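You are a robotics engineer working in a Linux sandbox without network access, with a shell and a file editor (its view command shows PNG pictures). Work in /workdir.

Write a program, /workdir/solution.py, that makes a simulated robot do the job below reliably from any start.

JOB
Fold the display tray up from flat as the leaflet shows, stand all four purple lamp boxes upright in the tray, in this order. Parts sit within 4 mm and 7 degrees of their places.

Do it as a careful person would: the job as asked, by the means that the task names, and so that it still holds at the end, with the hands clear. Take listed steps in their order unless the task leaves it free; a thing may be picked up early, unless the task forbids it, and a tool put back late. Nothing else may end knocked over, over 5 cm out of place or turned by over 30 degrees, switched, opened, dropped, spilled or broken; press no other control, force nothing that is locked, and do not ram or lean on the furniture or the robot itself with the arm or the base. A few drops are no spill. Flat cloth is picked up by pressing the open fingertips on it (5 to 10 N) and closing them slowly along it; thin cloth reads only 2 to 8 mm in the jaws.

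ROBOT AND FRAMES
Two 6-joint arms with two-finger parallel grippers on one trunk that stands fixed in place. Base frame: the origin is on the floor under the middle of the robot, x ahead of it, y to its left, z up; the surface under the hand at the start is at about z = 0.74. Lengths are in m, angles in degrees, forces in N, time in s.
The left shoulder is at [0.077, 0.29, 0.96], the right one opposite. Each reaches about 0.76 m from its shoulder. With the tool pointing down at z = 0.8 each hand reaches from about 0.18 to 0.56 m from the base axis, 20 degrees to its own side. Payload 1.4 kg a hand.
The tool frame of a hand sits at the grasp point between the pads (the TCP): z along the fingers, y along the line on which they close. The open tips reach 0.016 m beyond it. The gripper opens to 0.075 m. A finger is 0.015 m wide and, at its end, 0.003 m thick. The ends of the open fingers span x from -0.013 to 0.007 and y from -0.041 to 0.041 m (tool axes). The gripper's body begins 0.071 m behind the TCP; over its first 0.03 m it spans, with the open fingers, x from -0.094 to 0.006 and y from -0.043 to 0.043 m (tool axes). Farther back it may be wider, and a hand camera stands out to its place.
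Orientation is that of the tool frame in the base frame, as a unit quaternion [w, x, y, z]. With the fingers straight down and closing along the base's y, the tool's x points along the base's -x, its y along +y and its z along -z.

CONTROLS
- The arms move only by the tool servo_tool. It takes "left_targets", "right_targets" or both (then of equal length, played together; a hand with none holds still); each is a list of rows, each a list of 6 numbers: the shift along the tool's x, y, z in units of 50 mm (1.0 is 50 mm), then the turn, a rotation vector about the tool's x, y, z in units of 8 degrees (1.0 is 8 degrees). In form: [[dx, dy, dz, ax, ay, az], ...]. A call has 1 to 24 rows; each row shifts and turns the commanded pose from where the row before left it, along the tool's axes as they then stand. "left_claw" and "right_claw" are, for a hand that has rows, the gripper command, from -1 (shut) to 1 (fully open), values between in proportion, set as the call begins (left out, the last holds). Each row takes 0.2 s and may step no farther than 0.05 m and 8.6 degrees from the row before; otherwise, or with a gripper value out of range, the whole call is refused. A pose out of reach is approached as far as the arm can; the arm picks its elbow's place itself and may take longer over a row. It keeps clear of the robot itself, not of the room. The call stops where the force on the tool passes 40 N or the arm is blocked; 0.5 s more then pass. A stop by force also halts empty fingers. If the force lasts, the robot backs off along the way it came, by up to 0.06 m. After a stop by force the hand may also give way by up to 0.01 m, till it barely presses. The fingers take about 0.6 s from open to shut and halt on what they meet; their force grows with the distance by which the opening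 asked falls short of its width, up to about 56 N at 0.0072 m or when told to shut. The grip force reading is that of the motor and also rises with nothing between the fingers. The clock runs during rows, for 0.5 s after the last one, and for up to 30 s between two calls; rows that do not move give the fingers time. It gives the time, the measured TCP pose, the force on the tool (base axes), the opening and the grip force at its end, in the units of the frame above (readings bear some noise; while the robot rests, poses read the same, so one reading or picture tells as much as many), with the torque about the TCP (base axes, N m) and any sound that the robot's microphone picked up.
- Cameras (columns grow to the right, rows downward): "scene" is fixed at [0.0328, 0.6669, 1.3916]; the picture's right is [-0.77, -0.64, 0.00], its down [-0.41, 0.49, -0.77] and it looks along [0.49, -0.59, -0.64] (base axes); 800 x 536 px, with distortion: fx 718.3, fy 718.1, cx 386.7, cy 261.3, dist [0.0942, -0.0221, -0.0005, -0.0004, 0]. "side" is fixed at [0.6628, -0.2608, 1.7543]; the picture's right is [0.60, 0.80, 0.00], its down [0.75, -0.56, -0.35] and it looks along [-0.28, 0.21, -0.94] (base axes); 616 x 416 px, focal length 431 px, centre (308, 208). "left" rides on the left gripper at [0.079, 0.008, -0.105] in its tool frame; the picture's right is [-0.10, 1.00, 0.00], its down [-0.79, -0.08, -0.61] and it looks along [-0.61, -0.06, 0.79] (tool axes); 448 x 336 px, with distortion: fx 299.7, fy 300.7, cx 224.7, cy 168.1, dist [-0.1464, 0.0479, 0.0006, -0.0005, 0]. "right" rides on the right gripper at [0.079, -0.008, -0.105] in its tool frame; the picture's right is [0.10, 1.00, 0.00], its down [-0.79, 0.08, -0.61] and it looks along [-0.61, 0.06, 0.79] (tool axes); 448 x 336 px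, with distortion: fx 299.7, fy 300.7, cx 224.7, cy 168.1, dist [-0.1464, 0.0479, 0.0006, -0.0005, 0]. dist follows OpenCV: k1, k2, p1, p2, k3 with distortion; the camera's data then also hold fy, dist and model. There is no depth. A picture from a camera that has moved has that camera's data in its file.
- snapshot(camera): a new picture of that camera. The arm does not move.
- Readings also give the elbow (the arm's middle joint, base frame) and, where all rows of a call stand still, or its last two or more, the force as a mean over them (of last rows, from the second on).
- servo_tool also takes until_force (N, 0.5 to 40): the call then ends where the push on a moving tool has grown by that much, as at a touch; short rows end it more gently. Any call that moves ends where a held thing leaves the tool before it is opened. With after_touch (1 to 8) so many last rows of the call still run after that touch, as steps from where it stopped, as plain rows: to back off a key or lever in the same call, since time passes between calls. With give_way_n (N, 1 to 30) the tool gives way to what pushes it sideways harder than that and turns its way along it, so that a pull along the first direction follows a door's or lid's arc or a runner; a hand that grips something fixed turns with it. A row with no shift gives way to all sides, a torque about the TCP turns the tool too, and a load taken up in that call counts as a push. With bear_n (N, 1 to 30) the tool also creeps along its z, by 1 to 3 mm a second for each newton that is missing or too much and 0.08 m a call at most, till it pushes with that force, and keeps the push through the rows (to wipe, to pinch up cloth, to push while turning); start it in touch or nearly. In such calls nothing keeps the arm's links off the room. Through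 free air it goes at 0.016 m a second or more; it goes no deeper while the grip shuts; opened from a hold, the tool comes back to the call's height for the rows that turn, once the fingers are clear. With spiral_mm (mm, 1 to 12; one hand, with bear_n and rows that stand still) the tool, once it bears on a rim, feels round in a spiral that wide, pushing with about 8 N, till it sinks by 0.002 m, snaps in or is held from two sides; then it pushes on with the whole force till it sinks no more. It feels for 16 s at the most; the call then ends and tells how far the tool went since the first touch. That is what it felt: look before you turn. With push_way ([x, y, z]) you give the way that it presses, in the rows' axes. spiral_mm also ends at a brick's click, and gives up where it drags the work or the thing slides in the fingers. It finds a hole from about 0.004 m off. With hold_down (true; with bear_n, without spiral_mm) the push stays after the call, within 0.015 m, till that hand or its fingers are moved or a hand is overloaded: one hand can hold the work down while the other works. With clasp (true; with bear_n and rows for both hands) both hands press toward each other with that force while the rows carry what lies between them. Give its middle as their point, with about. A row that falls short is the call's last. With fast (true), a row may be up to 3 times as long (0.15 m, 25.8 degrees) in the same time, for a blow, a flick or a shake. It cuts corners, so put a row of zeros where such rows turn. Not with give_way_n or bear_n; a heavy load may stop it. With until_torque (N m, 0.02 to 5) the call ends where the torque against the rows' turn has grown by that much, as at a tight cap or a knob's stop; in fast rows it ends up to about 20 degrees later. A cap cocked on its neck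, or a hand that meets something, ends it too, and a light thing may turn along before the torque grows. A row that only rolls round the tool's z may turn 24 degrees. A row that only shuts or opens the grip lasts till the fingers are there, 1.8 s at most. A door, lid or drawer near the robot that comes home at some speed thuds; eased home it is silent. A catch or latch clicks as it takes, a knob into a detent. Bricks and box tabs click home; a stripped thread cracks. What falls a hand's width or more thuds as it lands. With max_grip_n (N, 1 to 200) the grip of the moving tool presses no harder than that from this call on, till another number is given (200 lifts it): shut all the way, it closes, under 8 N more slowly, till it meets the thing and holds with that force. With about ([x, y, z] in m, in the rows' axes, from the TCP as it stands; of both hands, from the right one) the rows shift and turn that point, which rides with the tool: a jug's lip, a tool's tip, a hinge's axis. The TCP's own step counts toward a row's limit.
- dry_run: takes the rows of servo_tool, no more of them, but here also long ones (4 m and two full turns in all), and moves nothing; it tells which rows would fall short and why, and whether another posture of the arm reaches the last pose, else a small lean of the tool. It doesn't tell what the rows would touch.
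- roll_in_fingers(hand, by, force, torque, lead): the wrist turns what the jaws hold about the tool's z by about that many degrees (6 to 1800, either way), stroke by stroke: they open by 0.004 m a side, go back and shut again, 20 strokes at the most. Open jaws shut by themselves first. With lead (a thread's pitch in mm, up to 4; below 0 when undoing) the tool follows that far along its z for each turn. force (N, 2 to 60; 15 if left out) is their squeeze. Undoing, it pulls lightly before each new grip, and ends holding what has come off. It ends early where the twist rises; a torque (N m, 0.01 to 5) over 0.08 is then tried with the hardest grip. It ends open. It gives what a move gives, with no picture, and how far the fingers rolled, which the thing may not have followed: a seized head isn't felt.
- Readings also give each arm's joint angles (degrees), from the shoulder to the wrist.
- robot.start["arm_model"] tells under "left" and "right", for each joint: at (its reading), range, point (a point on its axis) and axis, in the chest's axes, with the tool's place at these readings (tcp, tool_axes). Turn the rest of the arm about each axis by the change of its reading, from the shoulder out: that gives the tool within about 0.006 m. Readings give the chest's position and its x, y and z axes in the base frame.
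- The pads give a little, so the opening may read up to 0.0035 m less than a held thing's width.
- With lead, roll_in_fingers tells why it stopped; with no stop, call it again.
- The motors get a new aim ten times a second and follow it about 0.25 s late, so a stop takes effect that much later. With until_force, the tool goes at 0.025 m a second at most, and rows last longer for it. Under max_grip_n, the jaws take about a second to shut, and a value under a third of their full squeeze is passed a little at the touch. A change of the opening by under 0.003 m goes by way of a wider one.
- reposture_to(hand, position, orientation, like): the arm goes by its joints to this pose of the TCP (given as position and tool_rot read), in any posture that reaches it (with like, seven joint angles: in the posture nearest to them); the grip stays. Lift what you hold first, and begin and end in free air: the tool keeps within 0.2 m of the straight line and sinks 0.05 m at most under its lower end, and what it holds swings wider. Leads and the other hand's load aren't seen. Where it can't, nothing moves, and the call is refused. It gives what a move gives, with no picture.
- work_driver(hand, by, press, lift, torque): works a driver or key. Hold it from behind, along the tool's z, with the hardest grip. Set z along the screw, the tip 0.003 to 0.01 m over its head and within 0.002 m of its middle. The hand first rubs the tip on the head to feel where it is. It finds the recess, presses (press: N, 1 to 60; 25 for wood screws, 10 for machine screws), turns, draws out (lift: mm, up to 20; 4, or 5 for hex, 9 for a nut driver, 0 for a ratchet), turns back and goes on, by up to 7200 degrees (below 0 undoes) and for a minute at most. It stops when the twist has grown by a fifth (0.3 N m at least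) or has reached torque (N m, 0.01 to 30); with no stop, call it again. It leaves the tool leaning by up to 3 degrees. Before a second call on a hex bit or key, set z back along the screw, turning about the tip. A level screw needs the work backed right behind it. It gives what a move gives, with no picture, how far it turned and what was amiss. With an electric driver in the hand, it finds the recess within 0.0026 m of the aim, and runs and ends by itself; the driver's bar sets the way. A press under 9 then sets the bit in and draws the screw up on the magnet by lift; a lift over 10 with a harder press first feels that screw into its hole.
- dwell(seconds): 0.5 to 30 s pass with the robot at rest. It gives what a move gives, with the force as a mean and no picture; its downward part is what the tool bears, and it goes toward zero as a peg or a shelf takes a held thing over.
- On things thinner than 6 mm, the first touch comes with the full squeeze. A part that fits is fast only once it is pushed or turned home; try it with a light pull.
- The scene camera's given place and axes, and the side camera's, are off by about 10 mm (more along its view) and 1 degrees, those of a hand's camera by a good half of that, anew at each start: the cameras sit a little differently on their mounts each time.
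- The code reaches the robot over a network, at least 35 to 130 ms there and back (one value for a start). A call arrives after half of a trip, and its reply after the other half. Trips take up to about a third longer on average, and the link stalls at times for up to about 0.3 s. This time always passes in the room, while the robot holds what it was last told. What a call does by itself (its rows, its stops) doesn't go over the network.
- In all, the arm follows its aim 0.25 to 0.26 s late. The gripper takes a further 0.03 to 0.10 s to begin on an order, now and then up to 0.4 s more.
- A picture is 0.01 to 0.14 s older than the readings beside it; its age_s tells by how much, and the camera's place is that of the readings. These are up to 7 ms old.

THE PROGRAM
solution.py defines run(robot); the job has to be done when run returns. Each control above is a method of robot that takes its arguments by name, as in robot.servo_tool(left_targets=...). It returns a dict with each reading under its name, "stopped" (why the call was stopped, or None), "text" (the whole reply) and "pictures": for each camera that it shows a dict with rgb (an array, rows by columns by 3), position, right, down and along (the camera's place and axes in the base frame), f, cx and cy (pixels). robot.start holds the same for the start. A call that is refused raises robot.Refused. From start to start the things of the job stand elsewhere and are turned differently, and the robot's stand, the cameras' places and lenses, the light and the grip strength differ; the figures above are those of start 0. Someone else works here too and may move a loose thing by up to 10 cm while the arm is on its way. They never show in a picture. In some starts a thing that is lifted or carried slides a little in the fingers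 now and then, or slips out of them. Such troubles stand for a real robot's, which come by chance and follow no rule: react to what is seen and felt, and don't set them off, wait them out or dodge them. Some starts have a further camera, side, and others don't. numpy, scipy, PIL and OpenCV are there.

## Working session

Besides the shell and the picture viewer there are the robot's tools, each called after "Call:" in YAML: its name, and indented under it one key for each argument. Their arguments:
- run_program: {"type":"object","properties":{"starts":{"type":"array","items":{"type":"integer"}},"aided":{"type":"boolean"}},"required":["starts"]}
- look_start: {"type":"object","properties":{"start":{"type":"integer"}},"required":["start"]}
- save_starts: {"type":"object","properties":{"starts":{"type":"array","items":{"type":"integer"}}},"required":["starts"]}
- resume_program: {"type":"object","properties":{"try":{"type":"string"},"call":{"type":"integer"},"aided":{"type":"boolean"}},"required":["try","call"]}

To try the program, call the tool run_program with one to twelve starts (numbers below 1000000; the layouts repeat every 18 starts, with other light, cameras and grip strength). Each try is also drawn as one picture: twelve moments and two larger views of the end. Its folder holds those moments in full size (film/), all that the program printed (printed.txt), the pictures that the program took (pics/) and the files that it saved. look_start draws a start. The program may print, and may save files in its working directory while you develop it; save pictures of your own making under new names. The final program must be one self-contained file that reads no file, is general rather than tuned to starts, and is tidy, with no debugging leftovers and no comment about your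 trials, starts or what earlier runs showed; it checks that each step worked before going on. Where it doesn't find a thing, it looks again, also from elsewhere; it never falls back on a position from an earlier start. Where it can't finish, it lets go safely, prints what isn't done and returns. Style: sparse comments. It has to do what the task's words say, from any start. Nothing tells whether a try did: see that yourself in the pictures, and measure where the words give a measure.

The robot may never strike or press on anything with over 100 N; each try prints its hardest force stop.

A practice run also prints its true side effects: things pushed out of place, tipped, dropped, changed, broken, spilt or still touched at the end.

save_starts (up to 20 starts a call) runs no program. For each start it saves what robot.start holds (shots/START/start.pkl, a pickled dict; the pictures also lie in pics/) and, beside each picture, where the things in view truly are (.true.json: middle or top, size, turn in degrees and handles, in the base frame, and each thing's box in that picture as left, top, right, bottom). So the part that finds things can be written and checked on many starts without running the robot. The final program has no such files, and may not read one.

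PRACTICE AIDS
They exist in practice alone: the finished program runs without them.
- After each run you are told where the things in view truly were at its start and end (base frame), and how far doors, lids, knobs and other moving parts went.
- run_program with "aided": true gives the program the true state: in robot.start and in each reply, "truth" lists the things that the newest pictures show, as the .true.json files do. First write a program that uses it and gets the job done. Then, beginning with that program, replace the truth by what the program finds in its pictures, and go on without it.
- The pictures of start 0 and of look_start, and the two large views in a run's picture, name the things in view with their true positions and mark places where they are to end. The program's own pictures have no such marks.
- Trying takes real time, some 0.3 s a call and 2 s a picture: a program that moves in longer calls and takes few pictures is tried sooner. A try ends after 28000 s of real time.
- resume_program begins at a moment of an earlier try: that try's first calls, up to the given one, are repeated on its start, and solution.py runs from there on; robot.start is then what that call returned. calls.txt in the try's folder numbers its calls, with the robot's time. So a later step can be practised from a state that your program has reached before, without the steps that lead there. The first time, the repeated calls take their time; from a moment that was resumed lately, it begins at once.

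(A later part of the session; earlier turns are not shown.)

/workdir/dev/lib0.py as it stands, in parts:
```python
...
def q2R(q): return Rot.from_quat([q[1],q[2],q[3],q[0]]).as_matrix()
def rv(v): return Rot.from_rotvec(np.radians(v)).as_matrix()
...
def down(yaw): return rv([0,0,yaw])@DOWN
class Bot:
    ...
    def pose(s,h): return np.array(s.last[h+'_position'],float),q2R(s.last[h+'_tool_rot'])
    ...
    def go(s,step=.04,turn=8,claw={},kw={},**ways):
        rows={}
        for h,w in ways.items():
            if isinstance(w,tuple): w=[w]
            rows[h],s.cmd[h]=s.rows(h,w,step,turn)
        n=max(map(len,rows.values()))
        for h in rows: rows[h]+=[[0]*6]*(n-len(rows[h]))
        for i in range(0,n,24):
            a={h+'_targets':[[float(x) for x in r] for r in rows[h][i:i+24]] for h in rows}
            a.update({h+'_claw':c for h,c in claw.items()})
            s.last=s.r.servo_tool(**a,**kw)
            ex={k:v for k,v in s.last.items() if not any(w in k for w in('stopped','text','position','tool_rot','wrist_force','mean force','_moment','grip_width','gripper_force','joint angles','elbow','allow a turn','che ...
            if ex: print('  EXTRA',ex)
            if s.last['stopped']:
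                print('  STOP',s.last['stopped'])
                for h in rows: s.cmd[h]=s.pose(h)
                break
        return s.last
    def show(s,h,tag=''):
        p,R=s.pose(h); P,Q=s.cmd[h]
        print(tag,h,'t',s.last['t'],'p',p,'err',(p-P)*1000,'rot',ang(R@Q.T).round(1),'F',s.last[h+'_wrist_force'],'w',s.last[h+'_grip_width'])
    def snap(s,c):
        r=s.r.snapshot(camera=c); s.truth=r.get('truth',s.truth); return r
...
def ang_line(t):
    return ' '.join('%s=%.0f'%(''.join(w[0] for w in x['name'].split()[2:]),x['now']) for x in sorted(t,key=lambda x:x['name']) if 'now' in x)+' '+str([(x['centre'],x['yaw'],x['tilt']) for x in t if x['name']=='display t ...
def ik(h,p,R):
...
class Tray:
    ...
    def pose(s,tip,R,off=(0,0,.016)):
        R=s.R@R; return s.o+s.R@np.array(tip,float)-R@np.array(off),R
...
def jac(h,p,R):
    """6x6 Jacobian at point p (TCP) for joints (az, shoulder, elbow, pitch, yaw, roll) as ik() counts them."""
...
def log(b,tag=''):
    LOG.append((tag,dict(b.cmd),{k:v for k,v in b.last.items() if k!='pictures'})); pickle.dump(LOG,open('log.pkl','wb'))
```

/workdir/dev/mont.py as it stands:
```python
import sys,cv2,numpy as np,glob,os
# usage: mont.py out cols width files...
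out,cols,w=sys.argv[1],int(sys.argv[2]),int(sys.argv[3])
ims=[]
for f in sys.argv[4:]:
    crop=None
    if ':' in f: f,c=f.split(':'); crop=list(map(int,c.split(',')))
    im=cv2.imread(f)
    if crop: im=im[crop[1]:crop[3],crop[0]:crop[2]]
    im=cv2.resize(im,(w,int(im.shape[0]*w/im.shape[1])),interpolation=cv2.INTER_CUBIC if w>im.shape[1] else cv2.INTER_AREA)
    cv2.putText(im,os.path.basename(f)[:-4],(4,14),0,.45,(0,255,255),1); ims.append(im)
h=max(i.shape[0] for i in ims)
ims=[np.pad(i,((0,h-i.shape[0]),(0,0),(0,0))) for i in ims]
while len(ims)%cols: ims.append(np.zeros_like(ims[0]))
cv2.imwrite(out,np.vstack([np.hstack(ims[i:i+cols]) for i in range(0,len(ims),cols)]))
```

```bash
cd /workdir/dev; sed -i "s/'chest','truth','pictures'))/'chest','truth','pictures','stops so far'))/" lib0.py; grep -v "stops so far': '., the hardest at .. N'}" ../runs/005*/printed.txt | cut -c1-300| head; cat > a1.py <<'E'
from lib0 import *
import sys,glob
L=pickle.load(open(sorted(glob.glob('../runs/*/log.pkl'))[-1],'rb'))
np.set_printoptions(precision=2)
for h in('left',):
  for tag,cmd,r in L[:24]:
    p,R=np.array(r[h+'_position']),q2R(r[h+'_tool_rot'])
    q=ik(h,p,R)[1]; qc=ik(h,*cmd[h])[1]
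    J=jac(h,p,R); w=np.r_[r.get(h+'_mean force',r[h+'_wrist_force']),r[h+'_moment']]
    print(tag,((p-cmd[h][0])*1000).round(1),w[:3].round(1),'K*dq',np.radians(q-qc)*[80,80,80,10,10,10],'tau',J.T@w)
E
python3 a1.py
```

```text
  STOP stopped in row 1 (left hand): the force on the tool passed its limit at 43 N (the readings are from after the stop); the commanded pose is now the measured one
  STOP stopped in row 1 (left hand): the force on the tool passed its limit at 40 N (the readings are from after the stop); the commanded pose is now the measured one
 [-0.7  0.   0.4] [ 2.  -0.3  0.3] K*dq [-0.24 -0.14 -0.04  0.03  0.05 -0.07] tau [-0.06 -0.22 -0.76 -0.51 -0.03  0.07]
 [ 0.7 -0.1  2.3] [-0.3  0.3  1.9] K*dq [-0.26 -0.79  0.15 -0.    0.05 -0.07] tau [ 0.1  -0.35 -0.16  0.07  0.02 -0.04]
c [-1.6 -0.7  8.5] [-6.2 -0.2 15.3] K*dq [-0.49 -3.12 -0.1   0.43  0.07 -0.04] tau [-0.13 -3.02 -0.13  0.53  0.01 -0.04]
c [-4.3 -5.1 15.2] [-11.2  -0.6  26.7] K*dq [-0.33 -5.59 -0.21  0.79 -0.23 -0.34] tau [-0.21 -5.13  0.08  1.19 -0.17 -0.24]
c [-9.5  8.3 17.2] [-12.8   2.2  30.9] K*dq [ 0.39 -6.62 -0.01  1.13  0.38 -0.15] tau [ 0.49 -6.    0.09  1.45  0.51 -0.19]
c [3.4 0.5 8. ] [-2.9 -0.4 13.3] K*dq [-0.47 -2.24 -1.13  0.36  0.13 -0.12] tau [-0.11 -3.   -1.11 -0.05 -0.01 -0.01]
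c [ 0.  -0.3  0. ] [0.1 0.1 1.9] K*dq [-0.09  0.    0.   -0.    0.   -0.01] tau [ 0.05 -0.57 -0.42 -0.15  0.07  0.01]
c [ 0.  -0.1  0. ] [-0.6 -0.2  1. ] K*dq [-0.03  0.    0.   -0.    0.   -0.  ] tau [-0.04 -0.14  0.08  0.08  0.03 -0.03]
c [ 0.5 -8.  19.1] [-12.   -2.2  30.7] K*dq [-0.31 -6.62 -0.38  0.78 -0.4  -0.28] tau [-0.63 -6.09 -0.27  0.92 -0.56 -0.2 ]
c [ 0.6  1.9 13. ] [-8.3  0.6 23.3] K*dq [ 0.85 -4.53 -0.81  0.69 -0.07  0.03] tau [ 0.05 -4.72 -0.57  0.48  0.22 -0.02]
c [11.1 -7.4 19.2] [-9.6 -2.  25.1] K*dq [-0.12 -5.61 -0.75  0.35 -0.43 -0.08] tau [-0.56 -5.07 -0.42  0.61 -0.55 -0.13]
c [ 6.1  5.2 13.5] [-6.7  1.6 20.3] K*dq [ 0.74 -4.3  -0.48  0.36  0.16  0.02] tau [ 0.41 -4.2  -0.74  0.17  0.44  0.01]
c [4.7 4.8 8.5] [-5.5  0.4 10.8] K*dq [ 0.45 -2.65  0.09  0.1   0.2   0.08] tau [ 0.06 -1.88  0.45  0.51  0.2  -0.04]
c [ 8.6 -9.5 13.2] [-6.1 -2.9 15.4] K*dq [-0.73 -3.9   0.06  0.06 -0.42 -0.05] tau [-0.87 -3.06 -0.16  0.35 -0.62 -0.07]
c [  3.6 -10.   14.9] [-9.8 -0.3 23.3] K*dq [-0.06 -4.81 -0.32  0.47 -0.57 -0.04] tau [-0.21 -4.51  0.02  0.81 -0.37 -0.09]
c [-8.4 -0.2 16.6] [-14.8   0.3  30.8] K*dq [ 0.39 -6.6   0.3   1.   -0.11 -0.17] tau [-0.07 -5.61  0.96  1.71  0.03 -0.24]
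c [ 4.6 -4.9 17.2] [-10.8  -0.8  30.2] K*dq [ 0.25 -5.75 -1.17  0.71 -0.33 -0.19] tau [-0.21 -6.18 -0.83  0.4  -0.15 -0.15]
c [-7.2 -9.3  8.3] [-6.5 -3.3 15. ] K*dq [-0.7  -3.24 -0.13  0.65 -0.39 -0.18] tau [-0.98 -2.86  0.16  0.86 -0.55 -0.21]
 [ 0.4  1.6 -2.3] [-0.7  0.1 -2.3] K*dq [ 0.71  0.96 -0.27 -0.   -0.06  0.02] tau [ 0.01  0.64  0.86  0.26  0.02 -0.02]
 [2.2 1.8 5.7] [3.1 0.2 1.3] K*dq [ 0.53 -3.89  5.41 -0.45 -0.07  0.08] tau [ 0.41 -0.74 -0.81 -0.66  0.09  0.07]
 [0.8 0.3 1.4] [-3.2  1.2  0.2] K*dq [ 0.23 -0.09 -0.32  0.03 -0.06  0.02] tau [0.17 0.55 0.99 0.84 0.05 0.01]
c [ 3.   0.1 22.8] [-3.6  1.1  7.6] K*dq [ 0.47 -3.12 -1.47  0.47 -0.1  -0.03] tau [ 0.15 -2.59 -0.36  1.23  0.08 -0.05]
c [-1.2 -2.5 13.7] [-4.2  0.3  4.5] K*dq [-0.45 -1.51 -1.39  0.42 -0.02  0.03] tau [-0.31 -1.2   0.33  1.16 -0.08 -0.03]
c [15.2 -0.6 18.7] [ 2.  -0.5  6.5] K*dq [ 0.18 -2.07 -2.85  0.09  0.12 -0.  ] tau [-0.   -3.29 -1.99 -0.26  0.08  0.02]
```

```bash
cd /workdir/dev && cat >> lib0.py <<'E'
KQ=np.array([80,80,80,10,10,10.])
def ff(h,pose,F,off=(0,0,.016)):
    p,R=pose; J=jac(h,p,R); F=np.array(F,float)
    d=J@((J.T@np.r_[F,np.cross(R@off,F)])/KQ)
    return p+d[:3],rv(np.degrees(d[3:]))@R
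def felt(b,h):
    p,R=b.pose(h); q=ik(h,p,R)[1]; qc=ik(h,*b.cmd[h])[1]
    if q is None or qc is None: return np.zeros(3)
    tip=p+R@[0,0,.016]; J=jac(h,p,R); Jt=J[:3]+np.cross(J[3:].T,tip-p).T
    w=1/np.array([.4,.7,.5,.06,.06,.06])
    return np.linalg.lstsq(Jt.T*w[:,None],np.radians(qc-q)*KQ*w,rcond=None)[0]
def P(*a): print(*a,file=open('log.txt','a'))
E
cat > e2.py <<'E'
def run(robot):
    b=Bot(robot); T=Tray(b.truth)
    def rep(tag):
        P(tag,'| L',(T.tip(b.pose('left'))*1000).round(1),(T.R.T@felt(b,'left')).round(1),'| R',(T.tip(b.pose('right'))*1000).round(1),(T.R.T@felt(b,'right')).round(1),ang_line(b.last['truth']).replace('=-0','=0'))
    def L(tip,F=(0,0,0)): return ff('left',T.pose(tip,RL),T.R@F)
    RH=rv([30,0,0])@down(90)
    RL=rv([-15,0,0])@rv([0,-20,0])@down(-90)
    b.go(right=T.pose([0.01,-.04,.10],RH),left=T.pose([-.108,.07,.12],RL),claw=dict(left=-1,right=-1)); rep('a')
    b.go(right=T.pose([0.01,-.04,.02],RH),left=T.pose([-.108,.07,.02],RL)); rep('b')
    b.go(right=T.pose([0.01,-.04,.0],RH),left=L([-.108,.07,-.002]),step=.01); rep('b')
    b.go(right=ff('right',T.pose([0.01,-.04,.003],RH),[0,0,-14]),left=L([-.108,.07,0],[0,0,-3]),step=.01); rep('b')
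    b.go(left=L([-.108,.07,0],[2,0,-2.5]));rep('x')
    for x in (-.104,-.1,-.096):
        b.go(left=L([x,.07,0],[3,0,-2.5])); rep('x')
    b.go(left=L([-.098,.07,0],[6,0,-2.5]));rep('x')
    b.snap('left'); b.snap('right')
    for a in (0,5,10,20,30,40,50,60):
        c,s=np.cos(np.radians(a)),np.sin(np.radians(a))
        b.go(left=L([-.0465-.053*c,.07,.001+.053*s],[5*c+s,0,-5*s+c])); rep('up%d'%a)
        if a in(20,60): b.snap('left'); b.snap('right')
    b.go(left=L([-.11,.07,.05])); rep('off')
    b.go(left=[b.cmd['left']]*10); rep('off')
E
cat > show.sh <<'E'
#!/bin/bash
# show.sh [cols width] : log + montage of the newest run
d=$(ls -d /workdir/runs/* | tail -1); cd $d; [ -f log.txt ] && sed 's/ [a-z]*=0\b//g' log.txt
cd pics; f=$(ls *.png | grep -v ^000); [ -n "$f" ] && python3 /workdir/dev/mont.py /workdir/tmp/a.png ${1:-4} ${2:-400} $f; exit 0
E
chmod +x show.sh; cat lib0.py e2.py > ../solution.py
```

```text
(no output)
```

Call:
run_program:
  starts: [17]
  aided: true

```text
start 17: the program ran to its end; ended at 23 s after 25 calls; force stops 0; side effects: counter tray is still touched; picture: runs/006_start17/film.png
truly, at the start (base frame, m): display tray middle [0.376, -0.001, 0.741], turned -93.0 degrees; purple lamp box middle [0.528, 0.413, 0.788], turned 162.0 degrees; purple lamp box middle [0.399, 0.424, 0.788], turned 149.0 degrees; purple lamp box middle [0.563, -0.213, 0.788], turned -125.0 degrees; purple lamp box middle [0.601, -0.044, 0.788], turned 166.0 degrees; display tray left inner wall middle [0.388, 0.21, 0.741], turned to -0.0 degrees (shut 90.0, open 0.0); display tray left wall top middle [0.386, 0.181, 0.741], turned to -0.0 degrees (shut 90.0, open 0.0); display tray left front ear middle [0.313,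 0.145, 0.741], turned to 0.0 degrees (shut 90.0, open 0.0); display tray left outer wall middle [0.385, 0.152, 0.741], turned to 0.0 degrees (shut 90.0, open 0.0); display tray left back ear middle [0.455, 0.138, 0.741], turned to 0.0 degrees (shut 90.0, open 0.0); display tray front wall middle [0.303, 0.003, 0.741], turned to -0.0 degrees (shut 90.0, open 0.0); display tray right inner wall middle [0.365, -0.212, 0.741], turned to -0.0 degrees (shut 90.0, open 0.0); display tray back wall middle [0.449, -0.005, 0.741], turned to -0.0 degrees (shut 90.0, open 0.0); display tray right wall top middle [0.366, -0.183, 0.741], turned to -0.0 degrees (shut 90.0, open 0.0); display tray right outer wall middle [0.368, -0.153, 0.741], turned to 0.0 degrees (shut 90.0, open 0.0); display tray right front ear middle [0.297, -0.139, 0.741], turned to 0.0 degrees (shut 90.0, open 0.0)
truly, at the end (base frame, m): display tray middle [0.376, -0.001, 0.741], turned -93.0 degrees; purple lamp box middle [0.528, 0.413, 0.788], turned 162.0 degrees; purple lamp box middle [0.399, 0.424, 0.788], turned 149.0 degrees; purple lamp box middle [0.563, -0.213, 0.788], turned -125.0 degrees; purple lamp box middle [0.601, -0.044, 0.788], turned 166.0 degrees; display tray back wall middle [0.449, -0.005, 0.741], turned to 0.0 degrees (shut 90.0, open 0.0); display tray front wall middle [0.303, 0.003, 0.741], turned to 0.0 degrees (shut 90.0, open 0.0); display tray left front ear middle [0.313, 0.145, 0.742], turned to 0.0 degrees (shut 90.0, open 0.0); display tray right outer wall middle [0.368, -0.153, 0.741], turned to 0.0 degrees (shut 90.0, open 0.0); display tray right back ear middle [0.44, -0.147, 0.741], turned to 0.0 degrees (shut 90.0, open 0.0); display tray right front ear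 middle [0.297, -0.139, 0.741], turned to 0.0 degrees (shut 90.0, open 0.0); display tray right wall top middle [0.366, -0.183, 0.742], turned to -0.0 degrees (shut 90.0, open 0.0); display tray left outer wall middle [0.385, 0.152, 0.741], turned to 0.0 degrees (shut 90.0, open 0.0); display tray right inner wall middle [0.365, -0.212, 0.742], turned to -0.0 degrees (shut 90.0, open 0.0); display tray left wall top middle [0.386, 0.182, 0.742], turned to -0.0 degrees (shut 90.0, open 0.0); display tray left inner wall middle [0.388, 0.21, 0.742], turned to -0.0 degrees (shut 90.0, open 0.0)
truly, parts that move: display tray left inner wall turns from 90 (shut) to 0 (open) degrees: -0 at the start, -0 to -0 on the way, -0 at the end; display tray left wall top turns from 90 (shut) to 0 (open) degrees: -0 at the start, -0 to -0 on the way, -0 at the end; display tray left front ear turns from 90 (shut) to 0 (open) degrees: 0 at the start, 0 to 0 on the way, 0 at the end; display tray left outer wall turns from 90 (shut) to 0 (open) degrees: 0 at the start, 0 to 0 on the way, 0 at the end; display tray left back ear turns from 90 (shut) to 0 (open) degrees: 0 at the start, 0 to 0 on the way, 0 at the end; display tray front wall turns from 90 (shut) to 0 (open) degrees: -0 at the start, -0 to -0 on the way, 0 at the end; display tray right inner wall turns from 90 (shut) to 0 (open) degrees: -0 at the start, -0 to -0 on the way, -0 at the end; display tray back wall turns from 90 (shut) to 0 (open) degrees: -0 at the start, -0 to -0 on the way, 0 at the end
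```

```bash
/workdir/dev/show.sh 3 448
```

```text
a | L [-107.7   69.6  122.4] [ 1.3 -0.4 -2.4] | R [  8.8 -42.5 100.2] [-0.2  0.3  0.2] [([0.376, -0.001, 0.741], -93.0, 0)]
b | L [-107.    67.4   22.8] [ 1.6 -0.4 -3.7] | R [ 11.8 -39.3  22.5] [-0.2  0.4 -0.6] [([0.376, -0.001, 0.741], -93.0, 0)]
b | L [-107.3   68.8   -0.2] [ 1.1 -0.4 -2.9] | R [ 11.2 -40.5   5.5] [ 0.3  1.5 -2.8] [([0.376, -0.001, 0.741], -93.0, 0)]
b | L [-107.7   69.    -0.4] [-0.2  0.1 -2.7] | R [ 11.6 -43.9   2.9] [  0.5   2.2 -17.5] [([0.376, -0.001, 0.741], -93.0, 0)]
x | L [-104.6   69.2    0.6] [ 0.9 -0.  -1.9] | R [ 11.1 -43.4   2.9] [  0.5   2.1 -17.3] [([0.376, -0.001, 0.741], -93.0, 0)]
x | L [-94.4  68.8   3.5] [ 1.  -0.2 -1.3] | R [ 11.  -43.3   2.9] [  0.5   2.1 -17.3] [([0.376, -0.001, 0.741], -93.0, 0)]
x | L [-89.5  69.3   3.9] [ 0.7 -0.3 -1.3] | R [ 11.  -43.3   2.9] [  0.5   2.1 -17.3] [([0.376, -0.001, 0.741], -93.0, 0)]
x | L [-85.6  69.3   3.9] [ 0.9 -0.3 -1.6] | R [ 11.  -43.3   2.9] [  0.5   2.1 -17.3] [([0.376, -0.001, 0.741], -93.0, 0)]
x | L [-71.7  62.   11.2] [ 1.3 -0.2 -1.2] | R [ 11.2 -43.4   2.9] [  0.5   2.1 -17.4] [([0.376, -0.001, 0.741], -93.0, 0)]
up0 | L [-69.   58.4  14.1] [-1.1  0.4  2.9] | R [ 11.  -43.3   2.9] [  0.5   2.1 -17.3] [([0.376, -0.001, 0.741], -93.0, 0)]
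up5 | L [-67.9  57.7  19.6] [-1.4  0.6  2.6] | R [ 11.  -43.3   2.9] [  0.5   2.1 -17.3] [([0.376, -0.001, 0.741], -93.0, 0)]
up10 | L [-68.5  59.4  22.7] [-1.6  0.4  2.7] | R [ 11.  -43.2   2.9] [  0.5   2.1 -17.3] [([0.376, -0.001, 0.741], -93.0, 0)]
up20 | L [-69.8  62.6  29.7] [-1.1  0.2  1.8] | R [ 11.  -43.3   2.9] [  0.5   2.1 -17.3] [([0.376, -0.001, 0.741], -93.0, 0)]
up30 | L [-69.9  64.1  35.6] [-0.5 -0.1 -0.1] | R [ 11.  -43.3   2.9] [  0.5   2.1 -17.3] [([0.376, -0.001, 0.741], -93.0, 0)]
up40 | L [-68.5  67.5  39.9] [-1.6  0.4  2.3] | R [ 11.  -43.3   2.9] [  0.5   2.1 -17.3] [([0.376, -0.001, 0.741], -93.0, 0)]
up50 | L [-67.9  70.2  43.2] [-0.7  0.1  1. ] | R [ 11.  -43.2   2.9] [  0.5   2.1 -17.3] [([0.376, -0.001, 0.741], -93.0, 0)]
up60 | L [-66.4  73.1  44.2] [-1.3  0.4  2.3] | R [ 11.  -43.3   2.9] [  0.5   2.1 -17.3] [([0.376, -0.001, 0.741], -93.0, 0)]
off | L [-108.    68.7   50.3] [-0.6  0.3  1.2] | R [ 11.  -43.2   2.9] [  0.5   2.1 -17.3] [([0.376, -0.001, 0.741], -93.0, 0)]
off | L [-108.5   68.5   50. ] [-0.4  0.3  0.9] | R [ 11.  -43.2   2.9] [  0.5   2.1 -17.3] [([0.376, -0.001, 0.741], -93.0, 0)]
```

```bash
cd /workdir/dev && cat > e2.py <<'E'
def run(robot):
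    b=Bot(robot); T=Tray(b.truth)
    def rep(tag):
        P(tag,'| L',(T.tip(b.pose('left'))*1000).round(1),(T.R.T@felt(b,'left')).round(1),'| R',(T.tip(b.pose('right'))*1000).round(1),ang_line(b.last['truth']).replace('=-0','=0'))
    def L(tip,F=(0,0,0)): return ff('left',T.pose(tip,RL),T.R@F)
    RH=rv([30,0,0])@down(90)
    RL=rv([-15,0,0])@rv([0,-20,0])@down(-90)
    b.go(right=T.pose([0.01,-.04,.10],RH),left=T.pose([-.092,.07,.12],RL),claw=dict(left=-1,right=-1))
    b.go(right=T.pose([0.01,-.04,.02],RH),left=T.pose([-.092,.07,.02],RL))
    b.go(right=T.pose([0.01,-.04,.0],RH),left=L([-.092,.07,.001]),step=.01); rep('b')
    b.go(right=ff('right',T.pose([0.01,-.04,.003],RH),[0,0,-14]),left=L([-.092,.07,0.003],[0,0,-6]),step=.01); rep('b')
    z0=T.tip(b.pose('left'))[2]
    for i in range(14):
        b.go(left=L([-.092-.002*i,.07,.003],[-1.5,0,-6])); rep('x')
        t=T.tip(b.pose('left'))
        if t[2]<z0-.002: break
    b.snap('left'); b.snap('right')
    for F in ([0,0,-6],[2,0,-6],[4,0,-6],[6,0,-6],[7,0,-5],[7,0,-3],[7,0,-1],[7,0,1]):
        b.go(left=L(t+[.001,0,0],F));rep('F%s'%F)
    b.snap('left'); b.snap('right')
    for a in (5,10,20,30,40,50,60):
        c,s=np.cos(np.radians(a)),np.sin(np.radians(a))
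        b.go(left=L(t+[.001+.053*(1-c),0,.053*s],[6*c+s,0,-6*s+c])); rep('up%d'%a)
        if a in(20,): b.snap('left'); b.snap('right')
    b.go(left=L([-.11,.07,.05])); rep('off')
    b.go(left=[b.cmd['left']]*10); rep('off')
E
cat lib0.py e2.py > ../solution.py
```

```text
(no output)
```

Call:
run_program:
  starts: [17]
  aided: true

```text
start 17: the program ran to its end; ended at 32 s after 35 calls; force stops 0; side effects: counter tray is still touched; picture: runs/007_start17/film.png
truly, at the start (base frame, m): display tray middle [0.376, -0.001, 0.741], turned -93.0 degrees; purple lamp box middle [0.528, 0.413, 0.788], turned 162.0 degrees; purple lamp box middle [0.399, 0.424, 0.788], turned 149.0 degrees; purple lamp box middle [0.563, -0.213, 0.788], turned -125.0 degrees; purple lamp box middle [0.601, -0.044, 0.788], turned 166.0 degrees; display tray left inner wall middle [0.388, 0.21, 0.741], turned to -0.0 degrees (shut 90.0, open 0.0); display tray left wall top middle [0.386, 0.181, 0.741], turned to -0.0 degrees (shut 90.0, open 0.0); display tray left front ear middle [0.313, 0.145, 0.741], turned to 0.0 degrees (shut 90.0, open 0.0); display tray left outer wall middle [0.385, 0.152, 0.741], turned to 0.0 degrees (shut 90.0, open 0.0); display tray left back ear middle [0.455, 0.138, 0.741], turned to 0.0 degrees (shut 90.0, open 0.0); display tray front wall middle [0.303, 0.003, 0.741], turned to -0.0 degrees (shut 90.0, open 0.0); display tray right inner wall middle [0.365, -0.212, 0.741], turned to -0.0 degrees (shut 90.0, open 0.0); display tray back wall middle [0.449, -0.005, 0.741], turned to -0.0 degrees (shut 90.0, open 0.0); display tray right wall top middle [0.366, -0.183, 0.741], turned to -0.0 degrees (shut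 90.0, open 0.0); display tray right outer wall middle [0.368, -0.153, 0.741], turned to 0.0 degrees (shut 90.0, open 0.0); display tray right front ear middle [0.297, -0.139, 0.741], turned to 0.0 degrees (shut 90.0, open 0.0)
truly, at the end (base frame, m): display tray middle [0.377, -0.001, 0.741], turned -93.0 degrees; purple lamp box middle [0.528, 0.413, 0.788], turned 162.0 degrees; purple lamp box middle [0.399, 0.424, 0.788], turned 149.0 degrees; purple lamp box middle [0.563, -0.213, 0.788], turned -125.0 degrees; purple lamp box middle [0.601, -0.044, 0.788], turned 166.0 degrees; display tray back wall middle [0.45, -0.005, 0.741], turned to 0.0 degrees (shut 90.0, open 0.0); display tray front wall middle [0.304, 0.004, 0.741], turned to 0.0 degrees (shut 90.0, open 0.0); display tray left front ear middle [0.313, 0.146, 0.742], turned to 0.1 degrees (shut 90.0, open 0.0); display tray right outer wall middle [0.368, -0.153, 0.741], turned to 0.0 degrees (shut 90.0, open 0.0); display tray right back ear middle [0.44, -0.147, 0.741], turned to 0.0 degrees (shut 90.0, open 0.0); display tray right front ear middle [0.297, -0.139, 0.742], turned to 0.1 degrees (shut 90.0, open 0.0); display tray right wall top middle [0.366, -0.183, 0.742], turned to -0.0 degrees (shut 90.0, open 0.0); display tray left outer wall middle [0.385, 0.152, 0.741], turned to 0.0 degrees (shut 90.0, open 0.0); display tray right inner wall middle [0.365, -0.212, 0.742], turned to -0.0 degrees (shut 90.0, open 0.0); display tray left wall top middle [0.387, 0.182, 0.742], turned to -0.0 degrees (shut 90.0, open 0.0); display tray left inner wall middle [0.388, 0.21, 0.742], turned to -0.0 degrees (shut 90.0, open 0.0)
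truly, parts that move: display tray left inner wall turns from 90 (shut) to 0 (open) degrees: -0 at the start, -0 to -0 on the way, -0 at the end; display tray left wall top turns from 90 (shut) to 0 (open) degrees: -0 at the start, -0 to -0 on the way, -0 at the end; display tray left front ear turns from 90 (shut) to 0 (open) degrees: 0 at the start, 0 to 0.1 on the way, 0.1 at the end; display tray left outer wall turns from 90 (shut) to 0 (open) degrees: 0 at the start, 0 to 0 on the way, 0 at the end; display tray left back ear turns from 90 (shut) to 0 (open) degrees: 0 at the start, 0 to 0 on the way, 0 at the end; display tray front wall turns from 90 (shut) to 0 (open) degrees: -0 at the start, -0 to -0 on the way, 0 at the end; display tray right inner wall turns from 90 (shut) to 0 (open) degrees: -0 at the start, -0 to -0 on the way, -0 at the end; display tray back wall turns from 90 (shut) to 0 (open) degrees: -0 at the start, -0 to -0 on the way, 0 at the end
```

```bash
/workdir/dev/show.sh 3 448
```

```text
b | L [-91.9  68.7   3.1] [ 1.4 -0.4 -3.4] | R [ 11.8 -41.2   5.4] [([0.376, -0.001, 0.741], -93.0, 0)]
b | L [-93.2  69.2   1.7] [ 0.1  0.2 -5.9] | R [ 10.3 -42.5   3.1] [([0.376, -0.001, 0.741], -93.0, 0)]
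x | L [-94.7  68.3   1.5] [-0.  -0.2 -8.6] | R [ 11.1 -43.1   2.9] [([0.376, -0.001, 0.741], -93.0, 0)]
x | L [-94.7  68.2   1.6] [-0.5 -0.1 -7.3] | R [ 11.1 -43.    2.9] [([0.376, -0.001, 0.741], -93.0, 0)]
x | L [-94.7  68.2   1.7] [-1.4  0.  -5.7] | R [ 11.1 -43.1   2.9] [([0.376, -0.001, 0.741], -93.0, 0)]
x | L [-94.7  68.2   1.7] [-2.2  0.1 -4.4] | R [ 11.1 -43.    2.9] [([0.376, -0.001, 0.741], -93.0, 0)]
x | L [-94.9  68.2   1.4] [-3.2  0.3 -2.9] | R [ 11.1 -43.    2.9] [([0.376, -0.001, 0.741], -93.0, 0)]
x | L [-95.9  68.5   1.6] [-3.5  0.2 -2.7] | R [ 11.1 -43.    2.9] [([0.376, -0.001, 0.741], -93.0, 0)]
x | L [-97.8  68.8   1.8] [-3.5  0.2 -2.6] | R [ 11.1 -43.    2.9] [([0.376, -0.001, 0.741], -93.0, 0)]
x | L [-105.6   70.1   -0.9] [-2.4  0.2 -3.4] | R [ 11.1 -43.    2.9] [([0.376, -0.001, 0.741], -93.0, 0)]
F[0, 0, -6] | L [-104.1   71.1   -1. ] [ 0.8 -0.5 -7.3] | R [ 11.1 -43.    2.9] [([0.376, -0.001, 0.741], -93.0, 0)]
F[2, 0, -6] | L [-103.    71.6   -0.6] [ 2.1 -0.4 -6.1] | R [ 11.2 -42.9   2.9] [([0.376, -0.001, 0.741], -93.0, 0)]
F[4, 0, -6] | L [-102.6   71.5   -0.3] [ 4.  -0.4 -6.2] | R [ 11.2 -42.9   2.9] [([0.376, -0.001, 0.741], -93.0, 0)]
F[6, 0, -6] | L [-97.9  71.7   1. ] [ 4.7 -0.4 -4.7] | R [ 11.2 -42.9   2.9] [([0.376, -0.001, 0.741], -93.0, 0)]
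F[7, 0, -5] | L [-97.9  72.   -0. ] [ 5.5 -0.5 -3.9] | R [ 11.2 -42.9   2.9] [([0.376, -0.001, 0.741], -93.0, 0)]
F[7, 0, -3] | L [-97.7  71.7  -0.4] [ 5.4 -0.4 -1.7] | R [ 11.2 -42.9   2.9] [([0.376, -0.001, 0.741], -93.0, 0)]
F[7, 0, -1] | L [-97.4  71.5  -0.1] [ 6.3 -0.8 -1.7] | R [ 11.2 -42.9   2.9] [([0.376, -0.001, 0.741], -93.0, 0)]
F[7, 0, 1] | L [-97.2  71.2   0.2] [ 7.3 -1.4 -2.8] | R [ 11.3 -42.9   2.9] [([0.376, -0.001, 0.741], -93.0, 0)]
up5 | L [-81.4  60.7  13.2] [ 2.4 -0.1 -0. ] | R [ 11.2 -42.8   2.9] [([0.377, -0.001, 0.741], -93.0, 0)]
up10 | L [-70.6  55.9  23.5] [-0.   0.3  0.7] | R [ 11.2 -42.8   2.9] [([0.377, -0.001, 0.741], -93.0, 0)]
up20 | L [-71.   60.1  30.2] [-0.2  0.1  0.5] | R [ 11.2 -42.8   2.9] [([0.377, -0.001, 0.741], -93.0, 0)]
up30 | L [-70.9  63.6  34.8] [-1.5  0.4  2.1] | R [ 11.2 -42.9   2.9] [([0.377, -0.001, 0.741], -93.0, 0)]
up40 | L [-72.1  66.6  39.4] [-0.1 -0.  -0.1] | R [ 11.2 -42.9   2.9] [([0.377, -0.001, 0.741], -93.0, 0)]
up50 | L [-71.1  71.5  41.1] [-0.8  0.1  1.6] | R [ 11.2 -42.9   2.9] [([0.377, -0.001, 0.741], -93.0, 0)]
up60 | L [-69.4  73.8  42.4] [-1.2  0.3  2.3] | R [ 11.2 -42.9   2.9] [([0.377, -0.001, 0.741], -93.0, 0)]
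off | L [-107.2   69.3   49.7] [-0.9  0.3  1.8] | R [ 11.2 -42.8   2.9] [([0.377, -0.001, 0.741], -93.0, 0)]
off | L [-107.7   69.8   49.4] [-0.9  0.2  2. ] | R [ 11.2 -42.9   2.9] [([0.377, -0.001, 0.741], -93.0, 0)]
```

```bash
cd /workdir/runs/007*/pics; ls; python3 /workdir/dev/mont.py /workdir/tmp/a.png 3 520 $(for f in $(ls *left.png | grep -v ^000); do echo $f:170,70,310,190; done) $(for f in $(ls *right.png | grep -v ^000); do echo $f:248,140,448,310; done)
```

```text
000_left.json
000_left.png
000_right.json
000_right.png
000_scene.json
000_scene.png
000_side.json
000_side.png
015_left.json
015_left.png
016_right.json
016_right.png
027_left.json
027_left.png
028_right.json
028_right.png
032_left.json
032_left.png
033_right.json
033_right.png
```

View /workdir/tmp/a.png

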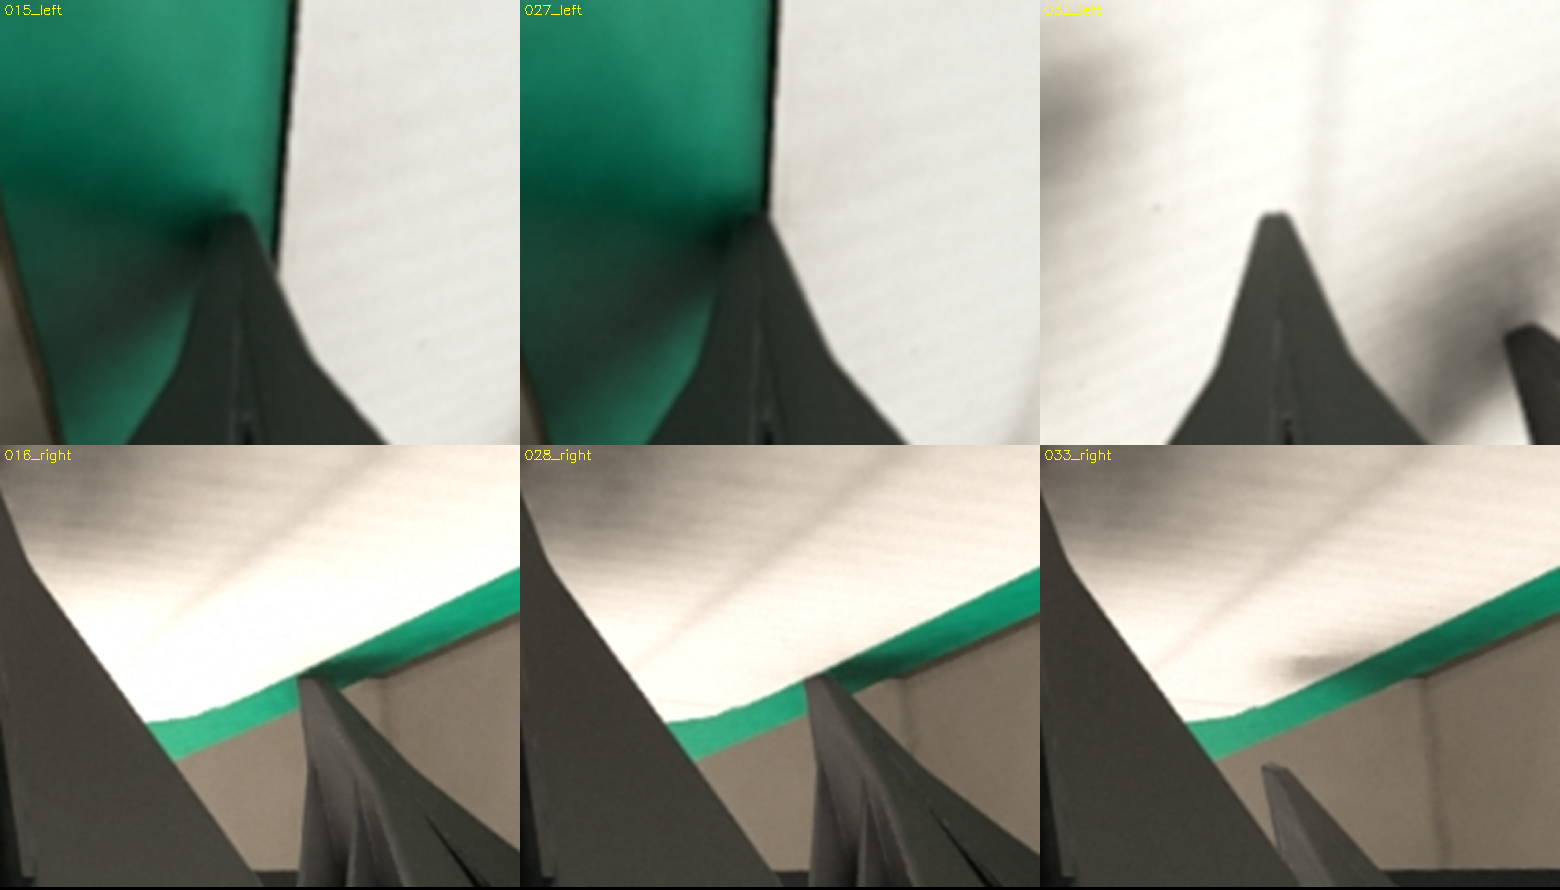

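```bash
cd /workdir/dev && cat > e2.py <<'E'
def run(robot):
    b=Bot(robot); T=Tray(b.truth)
    off=np.array([0,-.013,.016])
    def rep(tag):
        P(tag,'| L',(T.tip(b.pose('left'),off)*1000).round(1),(T.R.T@felt(b,'left')).round(1),ang_line(b.last['truth']).replace('=-0','=0'))
    def L(tip,F=(0,0,0)): return ff('left',T.pose(tip,RL,off),T.R@F,off)
    def fw(): return [x['now'] for x in b.last['truth'] if x['name'].endswith('front wall')][0]
    RH=rv([30,0,0])@down(90)
    RL=rv([-15,0,0])@rv([0,-20,0])@down(-90)
    b.go(right=T.pose([0.01,-.04,.10],RH),left=L([-.092,.07,.12]),claw=dict(left=-.3,right=-1))
    b.go(right=T.pose([0.01,-.04,.02],RH),left=L([-.092,.07,.02]))
    b.go(right=T.pose([0.01,-.04,.0],RH),step=.01)
    b.go(right=ff('right',T.pose([0.01,-.04,.003],RH),[0,0,-14]),step=.01)
    for push in (3,6):
        b.go(left=L([-.101,.07,.02]))
        b.go(left=L([-.101,.07,0],[0,0,-6]),step=.005); rep('land')
        t=T.tip(b.pose('left'),off)
        for F in ([2,0,-6],[4,0,-5],[6,0,-4],[push+2,0,-2]):
            b.go(left=L(t+[.001,0,0],F));rep('F%s'%F)
        b.snap('left')
        t=T.tip(b.pose('left'),off)
        for i in range(0,14):
            z=.0015*i
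            b.go(left=L(t+[z*z/.1,0,z],[push,0,0])); rep('up%d %.1f'%(i,fw()))
            if T.tip(b.pose('left'),off)[0]>t[0]+.01: break
        b.snap('left')
        if fw()>3: break
        b.go(left=L([-.09,.07,.03]))
E
cat lib0.py e2.py > ../solution.py
```

```text
(no output)
```

Call:
run_program:
  starts: [17]
  aided: true

```text
start 17: the program ran to its end; ended at 25 s after 24 calls; force stops 0; side effects: counter tray is still touched; picture: runs/008_start17/film.png
truly, at the start (base frame, m): display tray middle [0.376, -0.001, 0.741], turned -93.0 degrees; purple lamp box middle [0.528, 0.413, 0.788], turned 162.0 degrees; purple lamp box middle [0.399, 0.424, 0.788], turned 149.0 degrees; purple lamp box middle [0.563, -0.213, 0.788], turned -125.0 degrees; purple lamp box middle [0.601, -0.044, 0.788], turned 166.0 degrees; display tray left inner wall middle [0.388, 0.21, 0.741], turned to -0.0 degrees (shut 90.0, open 0.0); display tray left wall top middle [0.386, 0.181, 0.741], turned to -0.0 degrees (shut 90.0, open 0.0); display tray left front ear middle [0.313, 0.145, 0.741], turned to 0.0 degrees (shut 90.0, open 0.0); display tray left outer wall middle [0.385, 0.152, 0.741], turned to 0.0 degrees (shut 90.0, open 0.0); display tray left back ear middle [0.455, 0.138, 0.741], turned to 0.0 degrees (shut 90.0, open 0.0); display tray front wall middle [0.303, 0.003, 0.741], turned to -0.0 degrees (shut 90.0, open 0.0); display tray right inner wall middle [0.365, -0.212, 0.741], turned to -0.0 degrees (shut 90.0, open 0.0); display tray back wall middle [0.449, -0.005, 0.741], turned to -0.0 degrees (shut 90.0, open 0.0); display tray right wall top middle [0.366, -0.183, 0.741], turned to -0.0 degrees (shut 90.0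, open 0.0); display tray right outer wall middle [0.368, -0.153, 0.741], turned to 0.0 degrees (shut 90.0, open 0.0); display tray right front ear middle [0.297, -0.139, 0.741], turned to 0.0 degrees (shut 90.0, open 0.0)
truly, at the end (base frame, m): display tray middle [0.376, -0.001, 0.741], turned -93.0 degrees; purple lamp box middle [0.528, 0.413, 0.788], turned 162.0 degrees; purple lamp box middle [0.399, 0.424, 0.788], turned 149.0 degrees; purple lamp box middle [0.563, -0.213, 0.788], turned -125.0 degrees; purple lamp box middle [0.601, -0.044, 0.788], turned 166.0 degrees; display tray back wall middle [0.449, -0.005, 0.741], turned to 0.0 degrees (shut 90.0, open 0.0); display tray left front ear middle [0.313, 0.145, 0.742], turned to 0.0 degrees (shut 90.0, open 0.0); display tray front wall middle [0.303, 0.003, 0.741], turned to 0.0 degrees (shut 90.0, open 0.0); display tray right outer wall middle [0.368, -0.153, 0.741], turned to 0.0 degrees (shut 90.0, open 0.0); display tray right back ear middle [0.44, -0.147, 0.741], turned to 0.0 degrees (shut 90.0, open 0.0); display tray left outer wall middle [0.385, 0.152, 0.741], turned to 0.0 degrees (shut 90.0, open 0.0); display tray right front ear middle [0.297, -0.139, 0.741], turned to 0.0 degrees (shut 90.0, open 0.0); display tray right wall top middle [0.366, -0.183, 0.742], turned to -0.0 degrees (shut 90.0, open 0.0); display tray left wall top middle [0.386, 0.182, 0.742], turned to -0.0 degrees (shut 90.0, open 0.0); display tray right inner wall middle [0.365, -0.212, 0.742], turned to -0.0 degrees (shut 90.0, open 0.0); display tray left inner wall middle [0.388, 0.21, 0.742], turned to -0.0 degrees (shut 90.0, open 0.0)
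truly, parts that move: display tray left inner wall turns from 90 (shut) to 0 (open) degrees: -0 at the start, -0 to -0 on the way, -0 at the end; display tray left wall top turns from 90 (shut) to 0 (open) degrees: -0 at the start, -0 to -0 on the way, -0 at the end; display tray left front ear turns from 90 (shut) to 0 (open) degrees: 0 at the start, 0 to 0 on the way, 0 at the end; display tray left outer wall turns from 90 (shut) to 0 (open) degrees: 0 at the start, 0 to 0 on the way, 0 at the end; display tray left back ear turns from 90 (shut) to 0 (open) degrees: 0 at the start, 0 to 0 on the way, 0 at the end; display tray front wall turns from 90 (shut) to 0 (open) degrees: -0 at the start, -0 to -0 on the way, 0 at the end; display tray right inner wall turns from 90 (shut) to 0 (open) degrees: -0 at the start, -0 to -0 on the way, -0 at the end; display tray back wall turns from 90 (shut) to 0 (open) degrees: -0 at the start, -0 to -0 on the way, 0 at the end
```

```bash
/workdir/dev/show.sh 4 448 | sed 's/\[(.*//'
```

```text
land | L [-110.3   79.    -0.4] [  4.2  -1.2 -11.8] 
F[2, 0, -6] | L [-109.3   79.6   -0.1] [ 3.2 -0.3 -7.1] 
F[4, 0, -5] | L [-100.1   79.4    1.2] [ 2.  -0.3 -2.8] 
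F[6, 0, -4] | L [-86.2  74.8   6.9] [ 1.1 -0.2 -1.5] 
F[5, 0, -2] | L [-85.3  73.6   7.4] [-0.3 -0.   1. ] 
up0 0.0 | L [-65.9  65.9  17.2] [ 0.1  0.  -1.4] 
land | L [-110.9   79.1   -0. ] [  4.7  -1.5 -13.5] 
F[2, 0, -6] | L [-110.4   79.7    0.2] [ 3.4 -0.4 -7.9] 
F[4, 0, -5] | L [-109.    79.9    0.2] [ 4.8 -0.5 -6.5] 
F[6, 0, -4] | L [-85.4  73.1   9. ] [ 1.2  0.1 -1.1] 
F[8, 0, -2] | L [-68.   64.6  17.8] [ 1.7 -0.3 -1.5] 
up0 0.0 | L [-28.4  51.2  36.8] [-0.1  0.2 -0.5] 
```

```bash
cd /workdir/dev && cat > e2.py <<'E'
def run(robot):
    b=Bot(robot); T=Tray(b.truth)
    off=np.array([0.003,.025,.016])
    def rep(tag):
        P(tag,'| L',(T.tip(b.pose('left'),off)*1000).round(1),(T.R.T@felt(b,'left')).round(1),'%.1f'%fw(),ang_line(b.last['truth']).replace('=-0','=0'))
    def L(tip,F=(0,0,0)): return ff('left',T.pose(tip,RL,off),T.R@F,off)
    def fw(): return [x['now'] for x in b.last['truth'] if x['name'].endswith('back wall')][0]
    RH=rv([30,0,0])@down(90)
    RL=rv([0,14,0])@rv([-30,0,0])@down(-90)
    P(ik('left',*T.pose([.1,.07,0],RL,off)))
    b.go(right=T.pose([0.0,-.0,.10],RH),left=L([.103,.08,.12]),claw=dict(left=.33,right=-1))
    b.go(right=T.pose([0.0,-.0,.02],RH),left=L([.103,.08,.02]))
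    b.go(right=T.pose([0.0,-.0,.0],RH),step=.01)
    b.go(right=ff('right',T.pose([0.0,-.0,.003],RH),[0,0,-14]),step=.01)
    b.go(left=L([.103,.08,-.012]),step=.005); rep('land')
    b.snap('left')
    for i in range(1,22):
        b.go(left=L([.103-.003*i,.08,-.012]));rep('x%d'%i)
        if i%3==0: b.snap('left')
        if T.tip(b.pose('left'),off)[0]<.08: break
    b.snap('left')
E
cat lib0.py e2.py > ../solution.py
```

```text
(no output)
```

Call:
run_program:
  starts: [17]
  aided: true

```text
start 17: the program ran to its end; ended at 28 s after 35 calls; force stops 0; side effects: counter tray is still touched; counter tray back is still touched; picture: runs/009_start17/film.png
truly, at the start (base frame, m): display tray middle [0.376, -0.001, 0.741], turned -93.0 degrees; purple lamp box middle [0.528, 0.413, 0.788], turned 162.0 degrees; purple lamp box middle [0.399, 0.424, 0.788], turned 149.0 degrees; purple lamp box middle [0.563, -0.213, 0.788], turned -125.0 degrees; purple lamp box middle [0.601, -0.044, 0.788], turned 166.0 degrees; display tray left inner wall middle [0.388, 0.21, 0.741], turned to -0.0 degrees (shut 90.0, open 0.0); display tray left wall top middle [0.386, 0.181, 0.741], turned to -0.0 degrees (shut 90.0, open 0.0); display tray left front ear middle [0.313, 0.145, 0.741], turned to 0.0 degrees (shut 90.0, open 0.0); display tray left outer wall middle [0.385, 0.152, 0.741], turned to 0.0 degrees (shut 90.0, open 0.0); display tray left back ear middle [0.455, 0.138, 0.741], turned to 0.0 degrees (shut 90.0, open 0.0); display tray front wall middle [0.303, 0.003, 0.741], turned to -0.0 degrees (shut 90.0, open 0.0); display tray right inner wall middle [0.365, -0.212, 0.741], turned to -0.0 degrees (shut 90.0,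 open 0.0); display tray back wall middle [0.449, -0.005, 0.741], turned to -0.0 degrees (shut 90.0, open 0.0); display tray right wall top middle [0.366, -0.183, 0.741], turned to -0.0 degrees (shut 90.0, open 0.0); display tray right outer wall middle [0.368, -0.153, 0.741], turned to 0.0 degrees (shut 90.0, open 0.0); display tray right front ear middle [0.297, -0.139, 0.741], turned to 0.0 degrees (shut 90.0, open 0.0)
truly, at the end (base frame, m): display tray middle [0.376, -0.001, 0.741], turned -93.0 degrees; purple lamp box middle [0.528, 0.413, 0.788], turned 162.0 degrees; purple lamp box middle [0.399, 0.424, 0.788], turned 149.0 degrees; purple lamp box middle [0.563, -0.213, 0.788], turned -125.0 degrees; purple lamp box middle [0.601, -0.044, 0.788], turned 166.0 degrees; display tray left back ear middle [0.455, 0.138, 0.742], turned to 0.0 degrees (shut 90.0, open 0.0); display tray back wall middle [0.449, -0.005, 0.742], turned to 0.3 degrees (shut 90.0, open 0.0); display tray front wall middle [0.303, 0.003, 0.741], turned to 0.0 degrees (shut 90.0, open 0.0); display tray left outer wall middle [0.385, 0.152, 0.741], turned to 0.0 degrees (shut 90.0, open 0.0); display tray left wall top middle [0.386, 0.182, 0.742], turned to -0.0 degrees (shut 90.0, open 0.0); display tray left inner wall middle [0.388, 0.21, 0.742], turned to -0.0 degrees (shut 90.0, open 0.0); display tray right outer wall middle [0.368, -0.153, 0.741], turned to 0.0 degrees (shut 90.0, open 0.0); display tray right back ear middle [0.44, -0.147, 0.742], turned to 0.0 degrees (shut 90.0, open 0.0); display tray right front ear middle [0.297, -0.139, 0.741], turned to 0.0 degrees (shut 90.0, open 0.0); display tray left front ear middle [0.313, 0.145, 0.741], turned to 0.0 degrees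 (shut 90.0, open 0.0); display tray right wall top middle [0.366, -0.183, 0.742], turned to -0.0 degrees (shut 90.0, open 0.0)
truly, parts that move: display tray left inner wall turns from 90 (shut) to 0 (open) degrees: -0 at the start, -0 to -0 on the way, -0 at the end; display tray left wall top turns from 90 (shut) to 0 (open) degrees: -0 at the start, -0 to -0 on the way, -0 at the end; display tray left front ear turns from 90 (shut) to 0 (open) degrees: 0 at the start, 0 to 0 on the way, 0 at the end; display tray left outer wall turns from 90 (shut) to 0 (open) degrees: 0 at the start, 0 to 0 on the way, 0 at the end; display tray left back ear turns from 90 (shut) to 0 (open) degrees: 0 at the start, 0 to 0 on the way, 0 at the end; display tray front wall turns from 90 (shut) to 0 (open) degrees: -0 at the start, -0 to -0 on the way, 0 at the end; display tray right inner wall turns from 90 (shut) to 0 (open) degrees: -0 at the start, -0 to -0 on the way, -0 at the end; display tray back wall turns from 90 (shut) to 0 (open) degrees: -0 at the start, -0 to 0.3 on the way, 0.3 at the end
```

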